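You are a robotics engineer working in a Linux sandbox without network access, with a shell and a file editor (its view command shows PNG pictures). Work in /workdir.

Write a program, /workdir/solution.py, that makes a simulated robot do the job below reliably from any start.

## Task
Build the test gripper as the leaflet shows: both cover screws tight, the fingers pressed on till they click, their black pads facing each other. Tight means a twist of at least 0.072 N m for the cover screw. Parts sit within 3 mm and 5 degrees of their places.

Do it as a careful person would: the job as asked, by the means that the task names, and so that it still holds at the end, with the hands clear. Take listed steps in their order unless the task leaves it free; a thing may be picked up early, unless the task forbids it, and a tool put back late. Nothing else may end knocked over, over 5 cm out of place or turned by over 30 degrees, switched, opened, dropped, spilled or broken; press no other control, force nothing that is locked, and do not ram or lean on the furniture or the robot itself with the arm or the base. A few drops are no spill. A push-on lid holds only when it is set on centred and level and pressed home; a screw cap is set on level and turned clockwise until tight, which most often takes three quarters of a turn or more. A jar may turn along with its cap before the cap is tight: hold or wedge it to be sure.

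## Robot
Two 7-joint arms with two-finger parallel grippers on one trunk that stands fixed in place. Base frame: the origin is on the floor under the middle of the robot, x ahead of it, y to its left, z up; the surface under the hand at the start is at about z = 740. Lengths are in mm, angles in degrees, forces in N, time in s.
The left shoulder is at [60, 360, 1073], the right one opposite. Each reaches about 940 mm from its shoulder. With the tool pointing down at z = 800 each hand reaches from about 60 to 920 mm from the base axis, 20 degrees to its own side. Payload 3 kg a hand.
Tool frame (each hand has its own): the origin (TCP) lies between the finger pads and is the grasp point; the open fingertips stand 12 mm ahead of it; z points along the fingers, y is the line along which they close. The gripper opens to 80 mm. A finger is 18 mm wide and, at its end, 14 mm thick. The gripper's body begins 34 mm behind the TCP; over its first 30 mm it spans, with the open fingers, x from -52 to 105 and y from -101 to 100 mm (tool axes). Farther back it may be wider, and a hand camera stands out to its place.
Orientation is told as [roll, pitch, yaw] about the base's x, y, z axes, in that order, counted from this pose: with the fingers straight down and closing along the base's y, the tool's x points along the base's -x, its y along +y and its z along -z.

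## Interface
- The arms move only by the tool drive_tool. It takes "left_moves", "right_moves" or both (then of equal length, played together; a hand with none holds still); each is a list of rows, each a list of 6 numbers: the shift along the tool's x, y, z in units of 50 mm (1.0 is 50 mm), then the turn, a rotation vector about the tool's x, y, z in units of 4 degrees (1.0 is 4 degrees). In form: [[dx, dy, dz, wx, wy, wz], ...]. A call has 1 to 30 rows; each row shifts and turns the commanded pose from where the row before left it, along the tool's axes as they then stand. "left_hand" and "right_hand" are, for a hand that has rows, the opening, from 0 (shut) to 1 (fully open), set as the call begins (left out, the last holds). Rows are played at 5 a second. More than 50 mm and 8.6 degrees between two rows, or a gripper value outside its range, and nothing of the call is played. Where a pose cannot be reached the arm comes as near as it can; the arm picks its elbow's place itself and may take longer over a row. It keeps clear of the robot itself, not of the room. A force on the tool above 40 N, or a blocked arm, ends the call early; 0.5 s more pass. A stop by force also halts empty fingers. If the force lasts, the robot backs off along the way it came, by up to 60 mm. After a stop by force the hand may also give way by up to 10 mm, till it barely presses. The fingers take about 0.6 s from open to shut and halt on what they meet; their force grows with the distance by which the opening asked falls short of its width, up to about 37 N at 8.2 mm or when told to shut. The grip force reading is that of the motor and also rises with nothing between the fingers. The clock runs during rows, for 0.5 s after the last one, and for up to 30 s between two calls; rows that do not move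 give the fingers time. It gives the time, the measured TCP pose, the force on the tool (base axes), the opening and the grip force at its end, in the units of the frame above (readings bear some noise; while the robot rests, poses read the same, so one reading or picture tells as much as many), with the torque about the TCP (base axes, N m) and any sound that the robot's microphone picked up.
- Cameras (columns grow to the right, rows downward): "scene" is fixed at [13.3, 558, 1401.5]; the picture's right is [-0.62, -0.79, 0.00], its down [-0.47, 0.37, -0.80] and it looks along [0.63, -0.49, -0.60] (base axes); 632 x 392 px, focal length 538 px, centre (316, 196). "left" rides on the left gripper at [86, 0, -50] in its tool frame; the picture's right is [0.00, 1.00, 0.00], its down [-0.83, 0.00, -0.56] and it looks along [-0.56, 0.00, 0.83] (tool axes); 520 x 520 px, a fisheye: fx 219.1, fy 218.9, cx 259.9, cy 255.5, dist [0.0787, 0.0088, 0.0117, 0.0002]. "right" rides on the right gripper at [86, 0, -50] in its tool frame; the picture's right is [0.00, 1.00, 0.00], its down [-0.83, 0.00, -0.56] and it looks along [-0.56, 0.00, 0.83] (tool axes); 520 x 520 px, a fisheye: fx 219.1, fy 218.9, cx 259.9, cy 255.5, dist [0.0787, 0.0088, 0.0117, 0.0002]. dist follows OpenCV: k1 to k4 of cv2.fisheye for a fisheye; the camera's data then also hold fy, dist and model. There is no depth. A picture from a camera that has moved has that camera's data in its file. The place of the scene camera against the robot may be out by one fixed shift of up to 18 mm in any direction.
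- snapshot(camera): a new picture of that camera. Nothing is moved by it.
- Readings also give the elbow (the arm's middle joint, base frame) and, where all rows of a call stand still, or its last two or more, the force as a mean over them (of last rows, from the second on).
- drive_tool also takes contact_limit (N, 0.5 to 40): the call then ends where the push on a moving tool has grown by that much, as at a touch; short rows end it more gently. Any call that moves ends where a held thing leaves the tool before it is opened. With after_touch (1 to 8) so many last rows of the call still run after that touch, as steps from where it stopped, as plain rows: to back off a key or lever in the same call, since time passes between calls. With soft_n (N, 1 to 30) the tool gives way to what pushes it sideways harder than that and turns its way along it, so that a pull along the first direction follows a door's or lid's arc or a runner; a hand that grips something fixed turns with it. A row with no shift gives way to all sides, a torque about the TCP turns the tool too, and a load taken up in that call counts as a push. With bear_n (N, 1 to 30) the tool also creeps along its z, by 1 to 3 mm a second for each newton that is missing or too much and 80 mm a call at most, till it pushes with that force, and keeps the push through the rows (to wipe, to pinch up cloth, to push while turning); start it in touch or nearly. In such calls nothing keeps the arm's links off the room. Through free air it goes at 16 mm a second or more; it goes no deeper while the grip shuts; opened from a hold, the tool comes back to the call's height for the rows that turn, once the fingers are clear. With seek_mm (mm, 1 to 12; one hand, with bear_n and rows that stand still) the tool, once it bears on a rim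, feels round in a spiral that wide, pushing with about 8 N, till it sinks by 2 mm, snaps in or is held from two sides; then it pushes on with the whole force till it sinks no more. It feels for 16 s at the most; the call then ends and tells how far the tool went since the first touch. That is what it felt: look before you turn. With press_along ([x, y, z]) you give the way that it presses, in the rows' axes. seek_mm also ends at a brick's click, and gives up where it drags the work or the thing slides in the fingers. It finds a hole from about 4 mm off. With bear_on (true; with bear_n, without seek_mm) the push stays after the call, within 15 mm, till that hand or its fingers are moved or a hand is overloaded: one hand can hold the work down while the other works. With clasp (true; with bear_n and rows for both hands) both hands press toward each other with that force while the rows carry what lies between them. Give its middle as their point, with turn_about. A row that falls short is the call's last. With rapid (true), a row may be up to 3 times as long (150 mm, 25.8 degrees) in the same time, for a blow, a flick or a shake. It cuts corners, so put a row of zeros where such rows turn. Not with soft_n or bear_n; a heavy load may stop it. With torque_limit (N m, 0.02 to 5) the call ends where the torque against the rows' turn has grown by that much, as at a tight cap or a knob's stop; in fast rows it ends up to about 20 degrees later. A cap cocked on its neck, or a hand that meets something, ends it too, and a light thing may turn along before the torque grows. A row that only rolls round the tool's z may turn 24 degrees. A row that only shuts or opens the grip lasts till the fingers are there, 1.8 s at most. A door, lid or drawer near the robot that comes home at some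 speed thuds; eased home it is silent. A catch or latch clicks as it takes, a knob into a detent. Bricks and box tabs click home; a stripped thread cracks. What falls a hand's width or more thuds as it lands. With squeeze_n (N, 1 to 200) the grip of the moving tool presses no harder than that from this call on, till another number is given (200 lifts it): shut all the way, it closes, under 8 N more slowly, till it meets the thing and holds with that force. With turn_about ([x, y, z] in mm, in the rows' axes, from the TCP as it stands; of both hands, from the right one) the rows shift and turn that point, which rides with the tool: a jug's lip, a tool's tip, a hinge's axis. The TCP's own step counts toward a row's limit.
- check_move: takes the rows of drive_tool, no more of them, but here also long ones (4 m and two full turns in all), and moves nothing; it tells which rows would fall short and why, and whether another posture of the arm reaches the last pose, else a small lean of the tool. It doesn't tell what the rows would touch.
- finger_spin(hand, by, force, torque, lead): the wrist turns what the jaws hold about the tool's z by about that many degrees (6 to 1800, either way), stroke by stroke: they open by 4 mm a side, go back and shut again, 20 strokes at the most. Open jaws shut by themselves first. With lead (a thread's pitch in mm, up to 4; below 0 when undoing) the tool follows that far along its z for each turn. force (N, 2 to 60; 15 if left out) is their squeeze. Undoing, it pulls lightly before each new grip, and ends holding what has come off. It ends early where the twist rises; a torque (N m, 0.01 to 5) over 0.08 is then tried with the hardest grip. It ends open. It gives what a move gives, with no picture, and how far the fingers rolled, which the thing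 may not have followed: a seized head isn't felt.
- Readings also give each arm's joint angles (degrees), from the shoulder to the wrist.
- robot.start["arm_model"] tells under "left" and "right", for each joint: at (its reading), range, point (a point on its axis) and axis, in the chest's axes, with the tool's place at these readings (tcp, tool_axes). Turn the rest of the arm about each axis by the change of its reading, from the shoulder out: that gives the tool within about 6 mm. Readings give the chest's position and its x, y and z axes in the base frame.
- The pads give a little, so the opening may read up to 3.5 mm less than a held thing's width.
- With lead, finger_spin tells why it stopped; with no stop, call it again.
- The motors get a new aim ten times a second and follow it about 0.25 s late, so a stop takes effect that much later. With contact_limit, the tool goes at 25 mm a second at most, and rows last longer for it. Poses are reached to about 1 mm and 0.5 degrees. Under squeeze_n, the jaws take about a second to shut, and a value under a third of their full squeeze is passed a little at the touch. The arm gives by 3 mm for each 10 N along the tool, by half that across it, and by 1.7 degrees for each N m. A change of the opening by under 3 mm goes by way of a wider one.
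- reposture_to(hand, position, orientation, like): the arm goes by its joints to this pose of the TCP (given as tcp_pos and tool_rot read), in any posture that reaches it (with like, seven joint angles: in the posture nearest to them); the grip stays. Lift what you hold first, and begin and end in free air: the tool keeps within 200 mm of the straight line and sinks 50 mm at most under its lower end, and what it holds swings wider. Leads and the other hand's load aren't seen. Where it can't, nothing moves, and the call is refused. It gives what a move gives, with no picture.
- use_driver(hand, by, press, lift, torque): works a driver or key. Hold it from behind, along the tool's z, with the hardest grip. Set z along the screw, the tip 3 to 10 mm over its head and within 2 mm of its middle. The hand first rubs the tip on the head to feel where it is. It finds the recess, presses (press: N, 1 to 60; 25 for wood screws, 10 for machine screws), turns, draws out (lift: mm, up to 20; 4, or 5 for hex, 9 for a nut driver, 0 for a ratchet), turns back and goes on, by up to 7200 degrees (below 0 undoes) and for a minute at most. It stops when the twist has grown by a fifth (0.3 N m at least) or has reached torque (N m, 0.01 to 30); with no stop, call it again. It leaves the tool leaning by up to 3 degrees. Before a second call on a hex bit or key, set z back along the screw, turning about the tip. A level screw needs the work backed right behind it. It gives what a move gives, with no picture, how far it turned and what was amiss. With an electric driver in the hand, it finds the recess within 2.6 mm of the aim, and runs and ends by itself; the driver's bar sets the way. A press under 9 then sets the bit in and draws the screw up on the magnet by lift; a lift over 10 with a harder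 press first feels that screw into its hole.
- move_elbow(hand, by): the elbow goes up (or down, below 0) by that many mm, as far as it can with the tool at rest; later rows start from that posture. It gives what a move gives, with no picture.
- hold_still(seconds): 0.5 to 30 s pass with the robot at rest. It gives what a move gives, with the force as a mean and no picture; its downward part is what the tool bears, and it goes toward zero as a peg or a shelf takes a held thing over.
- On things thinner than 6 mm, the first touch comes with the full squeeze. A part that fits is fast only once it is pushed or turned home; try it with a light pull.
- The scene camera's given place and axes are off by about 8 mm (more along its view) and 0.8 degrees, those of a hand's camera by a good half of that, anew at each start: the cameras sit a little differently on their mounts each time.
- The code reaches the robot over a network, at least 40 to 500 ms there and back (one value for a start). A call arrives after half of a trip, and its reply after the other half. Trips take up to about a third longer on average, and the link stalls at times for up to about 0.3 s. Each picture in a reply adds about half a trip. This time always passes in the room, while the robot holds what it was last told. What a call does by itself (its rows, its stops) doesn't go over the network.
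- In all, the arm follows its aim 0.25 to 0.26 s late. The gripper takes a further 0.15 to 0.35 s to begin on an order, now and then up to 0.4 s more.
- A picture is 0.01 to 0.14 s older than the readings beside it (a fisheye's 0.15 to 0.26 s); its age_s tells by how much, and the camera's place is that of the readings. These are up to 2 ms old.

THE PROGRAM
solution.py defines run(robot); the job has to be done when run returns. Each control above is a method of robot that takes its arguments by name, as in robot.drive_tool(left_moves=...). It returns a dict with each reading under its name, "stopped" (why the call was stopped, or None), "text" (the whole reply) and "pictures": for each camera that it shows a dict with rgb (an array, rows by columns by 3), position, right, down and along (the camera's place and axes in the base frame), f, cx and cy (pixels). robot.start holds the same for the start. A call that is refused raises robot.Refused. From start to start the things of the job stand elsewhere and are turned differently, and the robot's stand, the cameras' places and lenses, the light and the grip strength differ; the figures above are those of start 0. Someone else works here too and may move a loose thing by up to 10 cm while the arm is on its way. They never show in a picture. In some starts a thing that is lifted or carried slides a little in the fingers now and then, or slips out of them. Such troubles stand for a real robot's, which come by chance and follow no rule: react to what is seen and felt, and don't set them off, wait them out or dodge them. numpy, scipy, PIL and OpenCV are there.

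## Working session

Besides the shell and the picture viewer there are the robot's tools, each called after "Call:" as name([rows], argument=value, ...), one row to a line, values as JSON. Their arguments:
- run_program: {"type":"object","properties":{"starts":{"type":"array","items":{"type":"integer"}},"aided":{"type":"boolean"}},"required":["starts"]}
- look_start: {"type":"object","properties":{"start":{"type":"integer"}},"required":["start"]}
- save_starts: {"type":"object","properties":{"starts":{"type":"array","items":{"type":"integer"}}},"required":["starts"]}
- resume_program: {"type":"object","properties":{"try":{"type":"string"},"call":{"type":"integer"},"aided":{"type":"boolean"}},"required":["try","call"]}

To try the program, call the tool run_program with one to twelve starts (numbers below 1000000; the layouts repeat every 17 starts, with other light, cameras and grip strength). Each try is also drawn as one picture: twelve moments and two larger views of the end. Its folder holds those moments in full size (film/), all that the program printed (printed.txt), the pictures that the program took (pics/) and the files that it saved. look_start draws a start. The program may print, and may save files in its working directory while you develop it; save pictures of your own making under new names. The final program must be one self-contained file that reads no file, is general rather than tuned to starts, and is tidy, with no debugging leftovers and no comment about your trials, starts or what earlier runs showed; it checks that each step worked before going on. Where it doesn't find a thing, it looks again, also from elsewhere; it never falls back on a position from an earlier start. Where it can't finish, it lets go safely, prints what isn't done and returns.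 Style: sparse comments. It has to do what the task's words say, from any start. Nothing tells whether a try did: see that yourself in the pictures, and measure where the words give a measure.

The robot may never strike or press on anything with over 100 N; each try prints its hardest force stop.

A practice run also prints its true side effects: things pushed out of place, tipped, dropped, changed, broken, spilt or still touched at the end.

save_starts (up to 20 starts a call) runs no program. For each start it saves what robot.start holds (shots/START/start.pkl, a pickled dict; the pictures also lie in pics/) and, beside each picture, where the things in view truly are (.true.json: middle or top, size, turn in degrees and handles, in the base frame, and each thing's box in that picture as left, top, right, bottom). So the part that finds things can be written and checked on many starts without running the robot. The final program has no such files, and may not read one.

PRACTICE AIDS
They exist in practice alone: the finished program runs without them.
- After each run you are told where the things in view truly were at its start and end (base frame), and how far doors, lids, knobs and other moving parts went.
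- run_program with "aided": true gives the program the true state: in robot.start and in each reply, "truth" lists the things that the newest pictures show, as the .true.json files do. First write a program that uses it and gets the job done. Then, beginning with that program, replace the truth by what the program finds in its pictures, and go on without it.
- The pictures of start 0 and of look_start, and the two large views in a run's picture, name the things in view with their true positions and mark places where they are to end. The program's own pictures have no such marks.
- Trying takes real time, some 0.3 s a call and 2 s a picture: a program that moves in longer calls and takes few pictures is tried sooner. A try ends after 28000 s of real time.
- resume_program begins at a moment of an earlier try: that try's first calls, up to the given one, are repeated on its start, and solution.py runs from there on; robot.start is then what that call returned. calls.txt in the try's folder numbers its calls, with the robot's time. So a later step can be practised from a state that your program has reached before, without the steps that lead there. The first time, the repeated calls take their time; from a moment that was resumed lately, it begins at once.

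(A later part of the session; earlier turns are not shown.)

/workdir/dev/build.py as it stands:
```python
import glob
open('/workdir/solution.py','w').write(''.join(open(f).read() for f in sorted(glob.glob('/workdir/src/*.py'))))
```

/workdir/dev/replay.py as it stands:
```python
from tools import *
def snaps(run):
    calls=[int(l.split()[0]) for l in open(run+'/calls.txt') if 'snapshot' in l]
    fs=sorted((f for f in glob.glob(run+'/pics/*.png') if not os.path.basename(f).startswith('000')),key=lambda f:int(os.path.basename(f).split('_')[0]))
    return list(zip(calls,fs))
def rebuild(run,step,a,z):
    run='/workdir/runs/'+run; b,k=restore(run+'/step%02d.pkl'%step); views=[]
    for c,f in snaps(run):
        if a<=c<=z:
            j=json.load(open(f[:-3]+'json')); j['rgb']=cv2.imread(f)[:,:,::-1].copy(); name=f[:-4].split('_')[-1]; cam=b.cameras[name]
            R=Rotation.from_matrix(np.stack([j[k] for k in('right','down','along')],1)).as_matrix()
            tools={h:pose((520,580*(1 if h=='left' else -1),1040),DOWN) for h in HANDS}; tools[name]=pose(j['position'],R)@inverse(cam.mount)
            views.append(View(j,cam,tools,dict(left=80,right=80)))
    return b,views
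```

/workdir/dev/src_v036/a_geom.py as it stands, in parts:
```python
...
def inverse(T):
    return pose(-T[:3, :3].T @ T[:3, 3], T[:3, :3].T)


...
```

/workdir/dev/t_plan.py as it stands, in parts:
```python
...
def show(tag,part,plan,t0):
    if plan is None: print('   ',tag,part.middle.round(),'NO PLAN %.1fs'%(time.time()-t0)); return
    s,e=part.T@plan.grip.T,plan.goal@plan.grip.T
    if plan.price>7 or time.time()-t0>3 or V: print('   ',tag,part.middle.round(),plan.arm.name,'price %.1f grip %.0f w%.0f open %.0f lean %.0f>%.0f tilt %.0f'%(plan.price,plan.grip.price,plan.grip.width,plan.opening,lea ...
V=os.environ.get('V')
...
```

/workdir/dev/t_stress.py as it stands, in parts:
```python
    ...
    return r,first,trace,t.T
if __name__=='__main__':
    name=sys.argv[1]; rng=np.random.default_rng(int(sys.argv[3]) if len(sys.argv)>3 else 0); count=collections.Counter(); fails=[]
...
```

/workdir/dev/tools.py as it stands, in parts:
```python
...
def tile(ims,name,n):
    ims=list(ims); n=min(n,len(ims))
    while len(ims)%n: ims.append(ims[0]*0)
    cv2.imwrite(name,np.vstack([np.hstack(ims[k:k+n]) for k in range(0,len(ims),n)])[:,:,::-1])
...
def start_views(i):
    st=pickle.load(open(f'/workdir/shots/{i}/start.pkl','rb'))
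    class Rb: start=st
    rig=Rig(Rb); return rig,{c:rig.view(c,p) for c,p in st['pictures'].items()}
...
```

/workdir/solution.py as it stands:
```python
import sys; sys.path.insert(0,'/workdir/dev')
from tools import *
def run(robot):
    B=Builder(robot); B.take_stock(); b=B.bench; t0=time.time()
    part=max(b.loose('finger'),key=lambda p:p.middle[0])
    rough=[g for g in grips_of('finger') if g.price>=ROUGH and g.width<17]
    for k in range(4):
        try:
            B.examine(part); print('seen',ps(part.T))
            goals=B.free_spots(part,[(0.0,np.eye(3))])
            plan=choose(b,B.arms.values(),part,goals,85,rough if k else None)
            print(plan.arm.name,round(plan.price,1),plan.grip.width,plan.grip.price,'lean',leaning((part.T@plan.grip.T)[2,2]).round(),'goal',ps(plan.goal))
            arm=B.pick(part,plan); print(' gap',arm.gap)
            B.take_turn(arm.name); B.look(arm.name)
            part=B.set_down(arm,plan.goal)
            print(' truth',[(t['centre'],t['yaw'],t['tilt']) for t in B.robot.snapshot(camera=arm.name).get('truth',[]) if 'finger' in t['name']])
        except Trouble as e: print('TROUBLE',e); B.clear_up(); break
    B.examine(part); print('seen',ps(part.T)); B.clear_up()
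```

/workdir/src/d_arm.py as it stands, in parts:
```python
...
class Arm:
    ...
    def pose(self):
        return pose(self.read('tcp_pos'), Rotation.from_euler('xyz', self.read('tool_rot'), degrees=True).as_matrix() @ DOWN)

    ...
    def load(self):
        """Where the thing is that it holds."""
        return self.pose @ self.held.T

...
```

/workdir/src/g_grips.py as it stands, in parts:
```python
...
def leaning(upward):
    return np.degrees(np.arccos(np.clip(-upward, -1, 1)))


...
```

View /tmp/s.png

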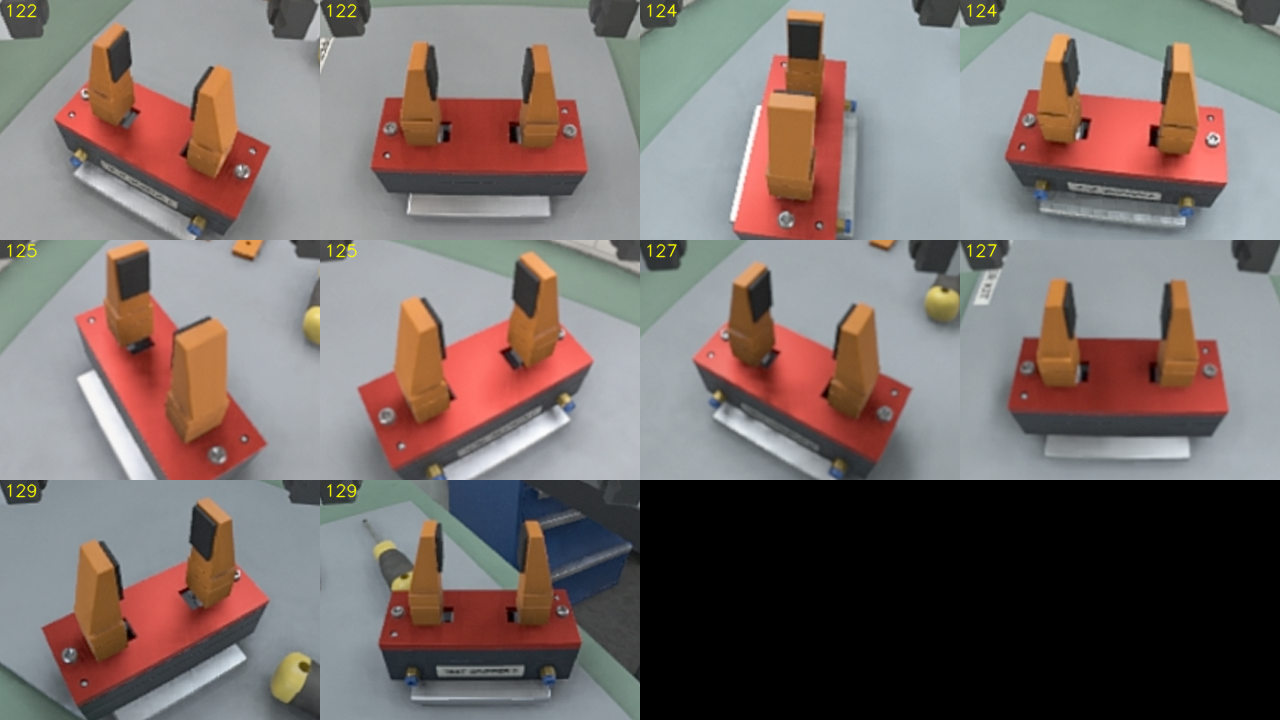

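```bash
cd /workdir/dev; export OMP_NUM_THREADS=1 OPENBLAS_NUM_THREADS=1; for k in rack finger pinion; do timeout 100 python t_stress.py $k 14 5; done; cat /tmp/p2.txt
```

```text
028_start21/ rest 5 at [-86.  84. -38.] ['move rack', 'move rack', 'move rack', 'in']
{'move rack move rack in': 3, 'move rack move rack move rack in': 1, 'move rack in': 7, 'in': 3} 25 s
{'over': 7, 'move finger in': 1, 'move finger over': 5, 'slide over': 1} 27 s
{'move pinion in': 5, 'in': 6, 'move pinion move pinion in': 1, 'slide slide in': 1, 'slide move pinion in': 1} 88 s
== 0 body [523.66 -23.28 795.64] yaw 0.0 tilt 0.0 room 32
    screw [536.  55. 759.] left price 7.0 grip 0 w9 open 25 lean 0>0 tilt 0 7.4s
== 1 body [497.01  53.6  795.48] yaw 0.0 tilt 0.0 room 36
    screw [ 722. -229.  743.] NO PLAN 0.0s
    bring screw [ 722. -229.  743.] NO PLAN 0.6s
    screw [ 722. -229.  743.] NO PLAN 0.0s
    bring screw [ 722. -229.  743.] NO PLAN 0.6s
    screw [ 722. -229.  743.] NO PLAN 0.0s
    bring screw [ 722. -229.  743.] NO PLAN 0.6s
    finger [722.   2. 773.] NO PLAN 0.4s
    bring finger [722.   2. 773.] left price 18.8 grip 14 w16 open 32 lean 0>0 tilt 0 0.9s
== 2 body [485.39 -58.18 795.44] yaw 180.0 tilt 0.0 room 68
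    pinion [500. 166. 750.] NO PLAN 0.0s
    bring pinion [500. 166. 750.] left price 16.5 grip 0 w21 open 37 lean 40>18 tilt 148 0.3s
    pinion [554.  48. 760.] left price 14.8 grip 2 w21 open 37 lean 8>30 tilt 180 1.9s
    rack [ 722. -158.  762.] right price 8.5 grip 4 w10 open 26 lean 17>0 tilt 0 0.3s
    over    finger [755.  69. 751.] left price 16.2 grip 0 w19 open 35 lean 0>90 tilt 0 0.2s
== 3 body [558.25   0.99 795.5 ] yaw 0.0 tilt 0.0 room 52
== 4     bring body [ 756. -113.  773.] right price 21.7 grip 0 w54 open 70 lean 0>0 tilt 0 0.8s
body [610.63 109.95 795.55] yaw 120.0 tilt 0.0 room 26
    screw [830. -86. 759.] right price 7.8 grip 0 w9 open 25 lean 10>10 tilt 0 5.7s
    finger [862.  45. 783.] left price 9.8 grip 0 w19 open 35 lean 30>30 tilt 0 1.8s
== 5     bring body [ 644. -150.  773.] right price 10.6 grip 0 w54 open 70 lean 0>0 tilt 0 0.2s
body [624.99  22.18 795.68] yaw 120.0 tilt 0.0 room 36
    rack [530. -25. 767.] right price 8.3 grip 6 w10 open 26 lean 0>0 tilt 0 1.0s
== 6     bring body [692. -37. 773.] left price 19.0 grip 0 w54 open 70 lean 1>0 tilt 0 0.2s
body [665.82   4.17 795.41] yaw 150.0 tilt 0.0 room 31
    rack [842. -95. 759.] right price 20.3 grip 4 w10 open 26 lean 22>30 tilt 0 1.1s
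== 7 body [494.64 -59.07 795.58] yaw 0.0 tilt 0.0 room 38
== 8 body [537.62  -2.94 795.53] yaw 0.0 tilt 0.0 room 37
== 9 body [528.03 -63.25 795.8 ] yaw 30.0 tilt 0.0 room 40
    over    finger [577. 309. 752.] left price 20.9 grip 0 w19 open 35 lean 0>90 tilt 0 0.2s
== 10     bring body [797. -43. 773.] right price 16.0 grip 0 w54 open 70 lean 0>0 tilt 0 1.3s
body [553.65 -16.06 795.49] yaw 150.0 tilt 0.0 room 17
    pinion [836.  66. 746.] left price 13.1 grip 0 w21 open 37 lean 10>10 tilt 0 3.0s
== 11     bring body [507.  86. 774.] left price 7.8 grip 0 w54 open 70 lean 0>0 tilt 0 0.1s
body [511.9   62.   795.58] yaw 60.0 tilt 0.0 room 47
    rack [769. -42. 767.] right price 7.6 grip 4 w14 open 30 lean 1>0 tilt 0 0.7s
== 12 body [541.85   2.53 795.59] yaw 0.0 tilt 0.0 room 68
== 13     bring body [675.  -1. 769.] left price 12.6 grip 0 w54 open 70 lean 8>0 tilt 0 0.4s
body [468.24  17.88 795.46] yaw 120.0 tilt 0.0 room 30
    pinion [657. 256. 749.] left price 9.2 grip 0 w21 open 37 lean 24>10 tilt 0 1.9s
    over    finger [596. 334. 751.] left price 16.3 grip 0 w19 open 35 lean 0>90 tilt 0 0.2s
== 14     bring body [ 754. -136.  772.] right price 9.3 grip 0 w54 open 70 lean 5>0 tilt 0 0.3s
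body [562.56 -47.92 795.46] yaw -120.0 tilt 0.0 room 26
    pinion [508. 244. 750.] left price 8.4 grip 0 w21 open 37 lean 38>0 tilt 0 1.9s
== 15     bring body [791.  -5. 773.] right price 33.3 grip 2 w54 open 70 lean 10>10 tilt 0 2.3s
body [688.46  37.78 795.58] yaw 150.0 tilt 0.0 room 18
    screw [626. -56. 759.] left price 6.7 grip 0 w9 open 25 lean 0>0 tilt 0 3.6s
== 16     bring body [751. -72. 772.] right price 12.8 grip 0 w54 open 70 lean 5>0 tilt 0 0.3s
body [580.64 -23.28 795.47] yaw 0.0 tilt 0.0 room 27
    screw [483. -15. 759.] left price 6.9 grip 0 w9 open 25 lean 10>10 tilt 0 3.7s
```

```bash
cd /workdir; python dev/build.py; python -c "import solution; print(solution.run)"; rm -rf __pycache__; cp solution.py dev/solution_v039.py; rm -rf dev/src_v039; cp -r src dev/src_v039
```

```text
<function run at 0x7f1ccfd26520>
```

Call:
run_program(starts=[131,132,133,134,135,137,138], aided=false)

```text
start 131: the program ran to its end; ended at 1541 s after 748 calls; force stops 0; side effects: none; picture: runs/039_start131/film.png
truly, at the start (base frame, mm): gripper body middle [460.0, -13.0, 776.0], turned -168.0 degrees; pinion middle [461.0, 123.0, 755.0], turned -35.0 degrees; red cover middle [674.0, -249.0, 761.0], turned -91.0 degrees; jaw rack middle [652.0, 288.0, 762.0], turned -96.0 degrees; jaw rack middle [448.0, 211.0, 767.0], turned -60.0 degrees; gripper finger middle [736.0, 187.0, 783.0], turned 9.0 degrees; cover screw middle [667.0, -148.0, 759.0], turned -42.0 degrees; gripper finger middle [591.0, 254.0, 783.0], turned -9.0 degrees; cover screw middle [563.0, -266.0, 759.0], turned -65.0 degrees; kit screwdriver middle [505.0, -215.0, 765.0], turned -91.0 degrees; gripper kit board middle [583.0, -47.0, 749.0], turned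 -91.0 degrees; leaflet middle [918.0, -120.0, 873.0], turned -90.0 degrees
truly, at the end (base frame, mm): gripper body middle [539.0, 2.0, 776.0], turned 180.0 degrees; red cover middle [539.0, 1.0, 799.0], turned 180.0 degrees; jaw rack middle [554.0, 1.0, 801.0], turned 179.0 degrees; gripper finger middle [572.0, 1.0, 836.0], turned 179.0 degrees; cover screw middle [596.0, 1.0, 797.0], turned -85.0 degrees; gripper finger middle [506.0, 2.0, 836.0], turned -1.0 degrees; cover screw middle [482.0, 2.0, 797.0], turned -108.0 degrees
The gripper is built.

start 132: the program ran to its end; ended at 974 s after 598 calls; force stops 0; side effects: none; picture: runs/039_start132/film.png
truly, at the start (base frame, mm): gripper body middle [675.0, -1.0, 772.0], turned 104.0 degrees; pinion middle [655.0, 255.0, 750.0], turned 90.0 degrees; red cover middle [588.0, -222.0, 761.0], turned -89.0 degrees; jaw rack middle [365.0, -13.0, 767.0], turned -87.0 degrees; jaw rack middle [523.0, 95.0, 767.0], turned -86.0 degrees; gripper finger middle [596.0, 333.0, 751.0], turned -12.0 degrees; cover screw middle [556.0, 27.0, 759.0], turned 10.0 degrees; gripper finger middle [374.0, 92.0, 783.0], turned 32.0 degrees; cover screw middle [505.0, -81.0, 759.0], turned 21.0 degrees; kit screwdriver middle [418.0, -195.0, 765.0], turned -89.0 degrees; gripper kit board middle [490.0, -23.0, 749.0], turned -89.0 degrees
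truly, at the end (base frame, mm): gripper body middle [468.0, 18.0, 776.0], turned 120.0 degrees; red cover middle [467.0, 18.0, 799.0], turned -60.0 degrees; jaw rack middle [475.0, 5.0, 801.0], turned 120.0 degrees; jaw rack middle [460.0, 30.0, 801.0], turned -60.0 degrees; gripper finger middle [596.0, 333.0, 751.0], turned -12.0 degrees; cover screw middle [439.0, 67.0, 802.0], turned -51.0 degrees; gripper finger middle [374.0, 92.0, 783.0], turned 32.0 degrees; cover screw middle [497.0, -31.0, 802.0], turned 17.0 degrees
the right arm did not get there: stopped in row 2 (right hand): the held thing left the tool; the commanded pose is now the measured one; trying again
the left arm did not get there: stopped in row 8 (left hand): the held thing left the tool; the commanded pose is now the measured one; trying again
there is no way to take hold of the screwdriver; trying again
there is no way to take hold of the screwdriver; trying again
there is no way to take hold of the screwdriver; trying again
there is no way to take hold of the screwdriver; trying again
there is no way to take hold of the screwdriver; trying again
there is no way to take hold of the screwdriver; trying again
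there is no way to take hold of the screwdriver; trying again
there is no way to take hold of the screwdriver; trying again
Gave up: there is no way to take hold of the screwdriver. Not done: tighten the screws, press the first finger on, press the second finger on, put the screwdriver back, line the fingers up.

start 133: the program ran to its end; ended at 1599 s after 725 calls; force stops 0; side effects: none; picture: runs/039_start133/film.png
truly, at the start (base frame, mm): gripper body middle [754.0, -136.0, 774.0], turned 158.0 degrees; pinion middle [509.0, 244.0, 750.0], turned -146.0 degrees; red cover middle [691.0, -277.0, 761.0], turned -91.0 degrees; jaw rack middle [656.0, 161.0, 767.0], turned -17.0 degrees; jaw rack middle [468.0, 20.0, 767.0], turned 81.0 degrees; gripper finger middle [526.0, 54.0, 783.0], turned 115.0 degrees; gripper finger middle [541.0, 159.0, 783.0], turned 167.0 degrees; cover screw middle [723.0, -5.0, 759.0], turned -33.0 degrees; kit screwdriver middle [521.0, -245.0, 765.0], turned -91.0 degrees; gripper kit board middle [597.0, -76.0, 749.0], turned -91.0 degrees
truly, at the end (base frame, mm): gripper body middle [559.0, -49.0, 776.0], turned -123.0 degrees; red cover middle [559.0, -50.0, 799.0], turned -123.0 degrees; jaw rack middle [567.0, -37.0, 801.0], turned -123.0 degrees; gripper finger middle [541.0, -78.0, 836.0], turned 57.0 degrees; cover screw middle [590.0, -1.0, 797.0], turned -149.0 degrees; gripper finger middle [576.0, -22.0, 836.0], turned -123.0 degrees; cover screw middle [528.0, -97.0, 797.0], turned -96.0 degrees; kit screwdriver middle [523.0, -248.0, 765.0], turned -91.0 degrees
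The gripper is built.

start 134: the program ran to its end; ended at 1772 s after 843 calls; force stops 0; side effects: none; picture: runs/039_start134/film.png
truly, at the start (base frame, mm): gripper body middle [791.0, -5.0, 776.0], turned -135.0 degrees; pinion middle [676.0, -207.0, 755.0], turned 168.0 degrees; red cover middle [785.0, -237.0, 761.0], turned -88.0 degrees; jaw rack middle [734.0, 125.0, 767.0], turned 5.0 degrees; jaw rack middle [584.0, 87.0, 767.0], turned 85.0 degrees; gripper finger middle [628.0, -12.0, 783.0], turned 64.0 degrees; gripper finger middle [645.0, 207.0, 783.0], turned -136.0 degrees; cover screw middle [626.0, -56.0, 759.0], turned -108.0 degrees; kit screwdriver middle [614.0, -211.0, 765.0], turned -88.0 degrees; gripper kit board middle [684.0, -39.0, 749.0], turned -88.0 degrees
truly, at the end (base frame, mm): gripper body middle [685.0, 30.0, 776.0], turned -30.0 degrees; red cover middle [685.0, 30.0, 799.0], turned -30.0 degrees; jaw rack middle [698.0, 23.0, 801.0], turned 150.0 degrees; gripper finger middle [713.0, 14.0, 836.0], turned 150.0 degrees; cover screw middle [636.0, 59.0, 797.0], turned 173.0 degrees; gripper finger middle [656.0, 46.0, 836.0], turned -30.0 degrees; cover screw middle [735.0, 2.0, 797.0], turned 123.0 degrees
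the pinion is not where it was; trying again
The gripper is built.

start 135: the program ran to its end; ended at 1390 s after 715 calls; force stops 0; side effects: none; picture: runs/039_start135/film.png
truly, at the start (base frame, mm): gripper body middle [752.0, -71.0, 774.0], turned -103.0 degrees; pinion middle [778.0, 136.0, 745.0], turned -129.0 degrees; red cover middle [690.0, -230.0, 761.0], turned -90.0 degrees; jaw rack middle [548.0, 58.0, 767.0], turned -44.0 degrees; jaw rack middle [594.0, -152.0, 767.0], turned -39.0 degrees; gripper finger middle [508.0, 125.0, 783.0], turned -57.0 degrees; cover screw middle [445.0, 60.0, 759.0], turned 160.0 degrees; gripper finger middle [715.0, 45.0, 783.0], turned -146.0 degrees; cover screw middle [483.0, -15.0, 759.0], turned 34.0 degrees; kit screwdriver middle [520.0, -200.0, 765.0], turned -90.0 degrees; gripper kit board middle [595.0, -30.0, 749.0], turned -90.0 degrees
truly, at the end (base frame, mm): gripper body middle [580.0, -22.0, 776.0], turned 179.0 degrees; red cover middle [580.0, -21.0, 799.0], turned -1.0 degrees; jaw rack middle [564.0, -21.0, 801.0], turned -2.0 degrees; jaw rack middle [595.0, -21.0, 801.0], turned 179.0 degrees; gripper finger middle [546.0, -21.0, 836.0], turned -2.0 degrees; cover screw middle [523.0, -21.0, 797.0], turned 115.0 degrees; gripper finger middle [613.0, -22.0, 836.0], turned 179.0 degrees; cover screw middle [637.0, -23.0, 797.0], turned -9.0 degrees
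the screw does not sit in its place; trying again
The gripper is built.

start 137: the program ran to its end; ended at 2008 s after 1037 calls; force stops 1, the hardest at 40 N; side effects: none; picture: runs/039_start137/film.png
truly, at the start (base frame, mm): gripper body middle [595.0, -126.0, 776.0], turned -89.0 degrees; pinion middle [522.0, -39.0, 755.0], turned 32.0 degrees; red cover middle [649.0, -325.0, 761.0], turned -89.0 degrees; jaw rack middle [461.0, 164.0, 767.0], turned 31.0 degrees; jaw rack middle [442.0, -138.0, 767.0], turned 21.0 degrees; gripper finger middle [612.0, 54.0, 783.0], turned 160.0 degrees; gripper finger middle [723.0, 2.0, 773.0], turned -80.0 degrees; kit screwdriver middle [479.0, -299.0, 765.0], turned -89.0 degrees; gripper kit board middle [550.0, -127.0, 749.0], turned -89.0 degrees
truly, at the end (base frame, mm): gripper body middle [480.0, 44.0, 776.0], turned -152.0 degrees; red cover middle [481.0, 44.0, 799.0], turned -152.0 degrees; jaw rack middle [467.0, 37.0, 801.0], turned 27.0 degrees; gripper finger middle [510.0, 59.0, 836.0], turned -153.0 degrees; gripper finger middle [451.0, 29.0, 836.0], turned 27.0 degrees; cover screw middle [531.0, 71.0, 797.0], turned 81.0 degrees; kit screwdriver middle [479.0, -299.0, 758.0], turned -90.0 degrees
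the rack is not where it was; trying again
the right arm did not get there: stopped in row 1 (right hand): the held thing left the tool; the commanded pose is now the measured one; trying again
the right arm did not get there: stopped in row 10 (right hand): the held thing left the tool; the commanded pose is now the measured one; trying again
the left arm did not get there: stopped in row 10 (left hand): the held thing left the tool; the commanded pose is now the measured one; trying again
The gripper is built.

start 138: the program ran to its end; ended at 2843 s after 1704 calls; force stops 1, the hardest at 52 N; side effects: none; picture: runs/039_start138/film.png
truly, at the start (base frame, mm): gripper body middle [560.0, -131.0, 776.0], turned 121.0 degrees; pinion middle [500.0, 165.0, 749.0], turned 3.0 degrees; red cover middle [648.0, -353.0, 761.0], turned -89.0 degrees; jaw rack middle [606.0, 127.0, 767.0], turned -29.0 degrees; jaw rack middle [723.0, -158.0, 762.0], turned 112.0 degrees; gripper finger middle [633.0, -1.0, 783.0], turned 137.0 degrees; cover screw middle [534.0, -287.0, 759.0], turned 48.0 degrees; gripper finger middle [754.0, 70.0, 751.0], turned -92.0 degrees; cover screw middle [663.0, -97.0, 759.0], turned 15.0 degrees; kit screwdriver middle [478.0, -326.0, 765.0], turned -89.0 degrees; leaflet middle [897.0, -33.0, 873.0], turned -86.0 degrees; gripper kit board middle [550.0, -155.0, 749.0], turned -89.0 degrees
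truly, at the end (base frame, mm): gripper body middle [436.0, -201.0, 776.0], turned 180.0 degrees; red cover middle [436.0, -201.0, 799.0], turned 0.0 degrees; jaw rack middle [427.0, -201.0, 801.0], turned -1.0 degrees; jaw rack middle [446.0, -201.0, 801.0], turned 179.0 degrees; gripper finger middle [635.0, 1.0, 783.0], turned 146.0 degrees; cover screw middle [379.0, -201.0, 802.0], turned 46.0 degrees; gripper finger middle [754.0, 70.0, 751.0], turned -92.0 degrees; cover screw middle [545.0, -55.0, 759.0], turned 160.0 degrees; kit screwdriver middle [478.0, -348.0, 765.0], turned -94.0 degrees
the fingers stop at 0 mm, which does not suit the screw; trying again
the fingers stop at 0 mm, which does not suit the screw; trying again
the fingers stop at 8 mm, which does not suit the screw; trying again
the right arm did not get there: stopped in row 4 (right hand): the force on the tool passed its limit at 52 N (the readings are from after the stop); the commanded pose is now the measured one; trying again
the right arm did not get there: stopped in row 5 (right hand): the held thing left the tool; the commanded pose is now the measured one
the work is not where it was; trying again
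the work is not where it was; trying again
the work is not where it was; trying again
the work is not where it was; trying again
the work is not where it was; trying again
Gave up: the work is not where it was. Not done: put the second screw in, tighten the screws, press the first finger on, press the second finger on, put the screwdriver back, line the fingers up.
```

View /workdir/runs/039_start132/film.png

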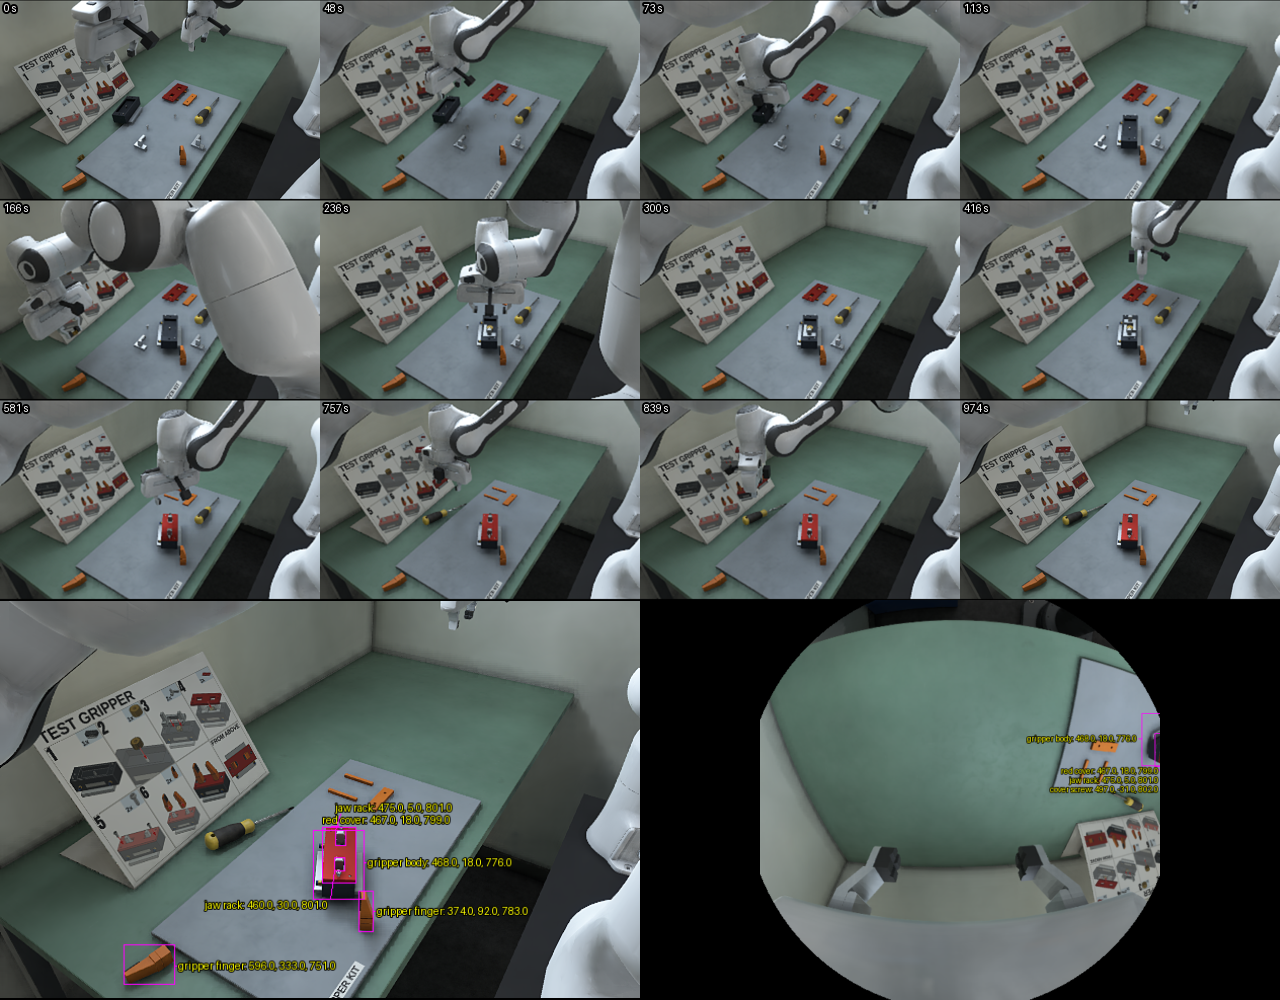

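View /workdir/runs/039_start138/film.png

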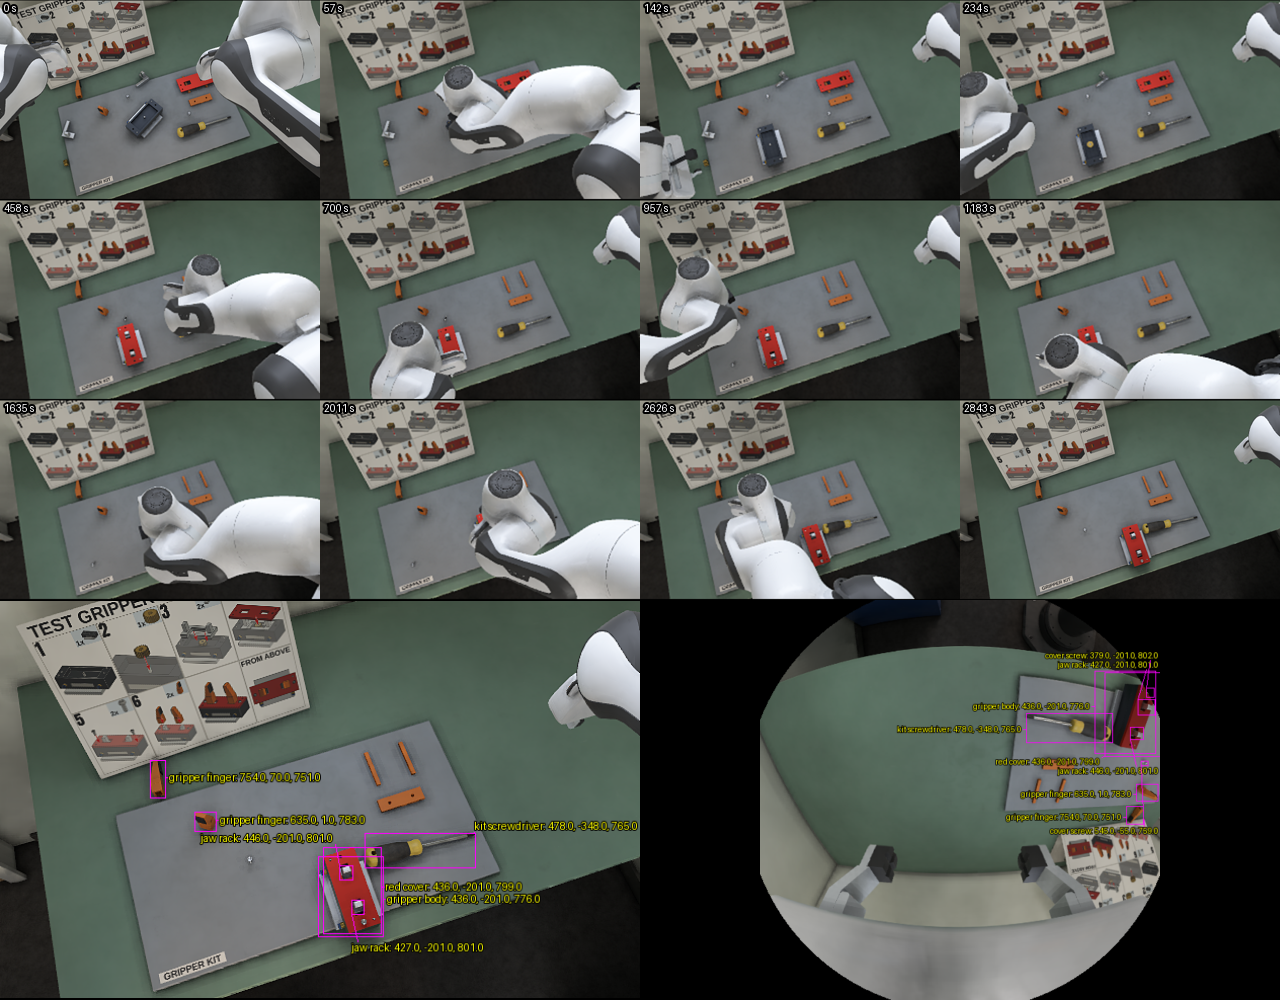

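```bash
cd /workdir/dev; cat > trail.py <<'E'
"""trail.py RUN a z [step]: tool poses at the pictures, and a sheet of them"""
from replay import *
rig,vs=start_views(1)
def trail(run,a,z):
    run='/workdir/runs/'+run; times={int(l.split()[0]):l.split()[1] for l in open(run+'/calls.txt')}; out=[]
    for c,f in snaps(run):
        if a<=c<=z:
            j=json.load(open(f[:-3]+'json')); name=f[:-4].split('_')[-1]
            R=Rotation.from_matrix(np.stack([j[k] for k in('right','down','along')],1)).as_matrix(); T=pose(j['position'],R)@inverse(rig.cameras[name].mount)
            out.append((c,times[c],name,T,f,np.array(j['position'])+R[:,2]*(j['position'][2]-760)/max(-R[2,2],.1)))
    return out
if __name__=='__main__':
    t=trail(sys.argv[1],int(sys.argv[2]),int(sys.argv[3])); ims=[]
    for c,s,n,T,f,aim in t:
        print(c,s,n[0],T[:3,3].round().astype(int),'lean %.0f'%leaning(T[2,2]),'aim',aim[:2].round().astype(int),end=' | ' if len(sys.argv)<5 else '\n')
        if len(sys.argv)>4 and (sys.argv[4]=='all' or str(c) in sys.argv[4].split(',')):
            m=cv2.resize((255*(cv2.imread(f)[:,:,::-1]/255.)**0.75).astype(np.uint8)[::-1,::-1],(400,400),interpolation=cv2.INTER_AREA); cv2.putText(m,str(c),(2,18),0,.6,(255,255,0),2); ims.append(m)
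    if ims: tile(ims,'/tmp/s.png',4)
E
export OMP_NUM_THREADS=1; python trail.py 039_start132 440 600 all; awk '{printf "%s:%.1f%s ",$1,$2-p,substr($4,1,1); p=$2}' ../runs/039_start132/calls.txt | tail -c 1500
```

```text
441 670.7 r [503 -59 887] lean 0 aim [531 -42]
444 677.2 r [561 -45 885] lean 0 aim [529 -46]
447 681.2 r [545 -73 885] lean 0 aim [529 -45]
450 698.0 r [700 -28 869] lean 0 aim [689  -9]
453 704.5 r [663   5 869] lean 0 aim [681  -5]
456 708.5 r [663 -20 870] lean 0 aim [681  -9]
459 712.9 r [663 -20 870] lean 0 aim [681  -9]
462 719.3 r [712  -6 869] lean 0 aim [690  -7]
465 723.4 r [697 -29 869] lean 0 aim [686 -10]
474 740.2 r [657  -7 871] lean 0 aim [680  -7]
477 746.6 r [708 -17 870] lean 1 aim [689  -7]
481 752.0 r [685 -31 870] lean 0 aim [684  -9]
489 767.2 r [658  -4 869] lean 0 aim [680  -3]
492 773.7 r [708 -18 869] lean 0 aim [689  -8]
495 777.7 r [707   8 870] lean 0 aim [688  -4]
505 798.2 r [659  -4 869] lean 0 aim [680  -3]
508 804.6 r [708 -19 869] lean 0 aim [689  -9]
511 808.6 r [708   8 868] lean 0 aim [691  -3]
521 828.5 r [663  -3 867] lean 0 aim [683  -3]
524 835.0 r [707 -20 870] lean 0 aim [687  -9]
527 839.0 r [706   6 869] lean 0 aim [688  -5]
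537 859.4 r [661  -7 872] lean 0 aim [685  -6]
540 865.6 r [707 -18 865] lean 0 aim [690  -9]
543 869.7 r [707   8 869] lean 0 aim [689  -3]
554 891.4 r [660  -5 872] lean 0 aim [683  -5]
557 897.8 r [708 -17 869] lean 1 aim [689  -7]
560 901.9 r [685 -31 869] lean 0 aim [685 -10]
569 918.0 r [657  -5 868] lean 0 aim [678  -6]
572 924.5 r [710 -19 868] lean 0 aim [691  -9]
576 929.9 r [707   8 870] lean 0 aim [688  -3]
585 948.5 r [658  -6 869] lean 0 aim [680  -6]
588 954.9 r [707 -18 869] lean 1 aim [690  -8]
592 960.2 r [706   9 869] lean 0 aim [688  -3]
0.8d 433:2.1d 434:1.0d 435:1.2d 436:1.8m 437:3.5d 438:3.9d 439:3.5d 440:1.0h 441:0.1s 442:5.3d 443:1.1h 444:0.1s 445:2.9d 446:1.0h 447:0.1s 448:15.7d 449:1.1h 450:0.0s 451:5.3d 452:1.1h 453:0.1s 454:2.9d 455:1.0h 456:0.1s 457:3.2d 458:1.1h 459:0.1s 460:5.3d 461:1.0h 462:0.1s 463:2.9d 464:1.1h 465:0.1s 466:3.4d 467:1.0d 468:1.2d 469:1.0d 470:1.2d 471:4.2d 472:3.7d 473:1.0h 474:0.1s 475:5.3d 476:1.1h 477:0.0s 478:1.5m 479:2.7d 480:1.1h 481:0.1s 482:3.4d 483:1.2d 484:1.0d 485:1.2d 486:3.6d 487:3.7d 488:1.1h 489:0.0s 490:5.3d 491:1.1h 492:0.1s 493:2.9d 494:1.0h 495:0.1s 496:3.4d 497:1.2d 498:1.2d 499:1.0d 500:1.0d 501:1.2m 502:6.6d 503:3.7d 504:1.1h 505:0.1s 506:5.3d 507:1.0h 508:0.1s 509:2.9d 510:1.1h 511:0.0s 512:3.4d 513:1.0d 514:1.0d 515:1.0d 516:1.3m 517:6.6d 518:0.8d 519:3.7d 520:1.1h 521:0.0s 522:5.3d 523:1.1h 524:0.1s 525:2.9d 526:1.0h 527:0.1s 528:3.3d 529:1.0d 530:1.2d 531:1.0d 532:1.0d 533:1.4m 534:6.6d 535:3.7d 536:1.1h 537:0.1s 538:5.1d 539:1.1h 540:0.0s 541:2.9d 542:1.1h 543:0.1s 544:3.4d 545:1.2d 546:1.2d 547:1.0d 548:1.2d 549:1.4m 550:6.6d 551:0.8d 552:3.7d 553:1.1h 554:0.1s 555:5.2d 556:1.1h 557:0.1s 558:2.9d 559:1.1h 560:0.1s 561:3.3d 562:1.0d 563:1.2d 564:1.0d 565:1.2d 566:3.6d 567:3.7d 568:1.1h 569:0.0s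 570:5.3d 571:1.1h 572:0.1s 573:1.5m 574:2.8d 575:1.0h 576:0.1s 577:3.4d 578:0.9d 579:1.0d 580:1.0d 581:6.6d 582:0.8d 583:3.7d 584:1.1h 585:0.1s 586:5.3d 587:1.0h 588:0.1s 589:1.4m 590:2.8d 591:1.0h 592:0.1s 593:3.3d 594:1.0d 595:1.2d 596:1.0d 597:1.0d 598:6.6d 
```

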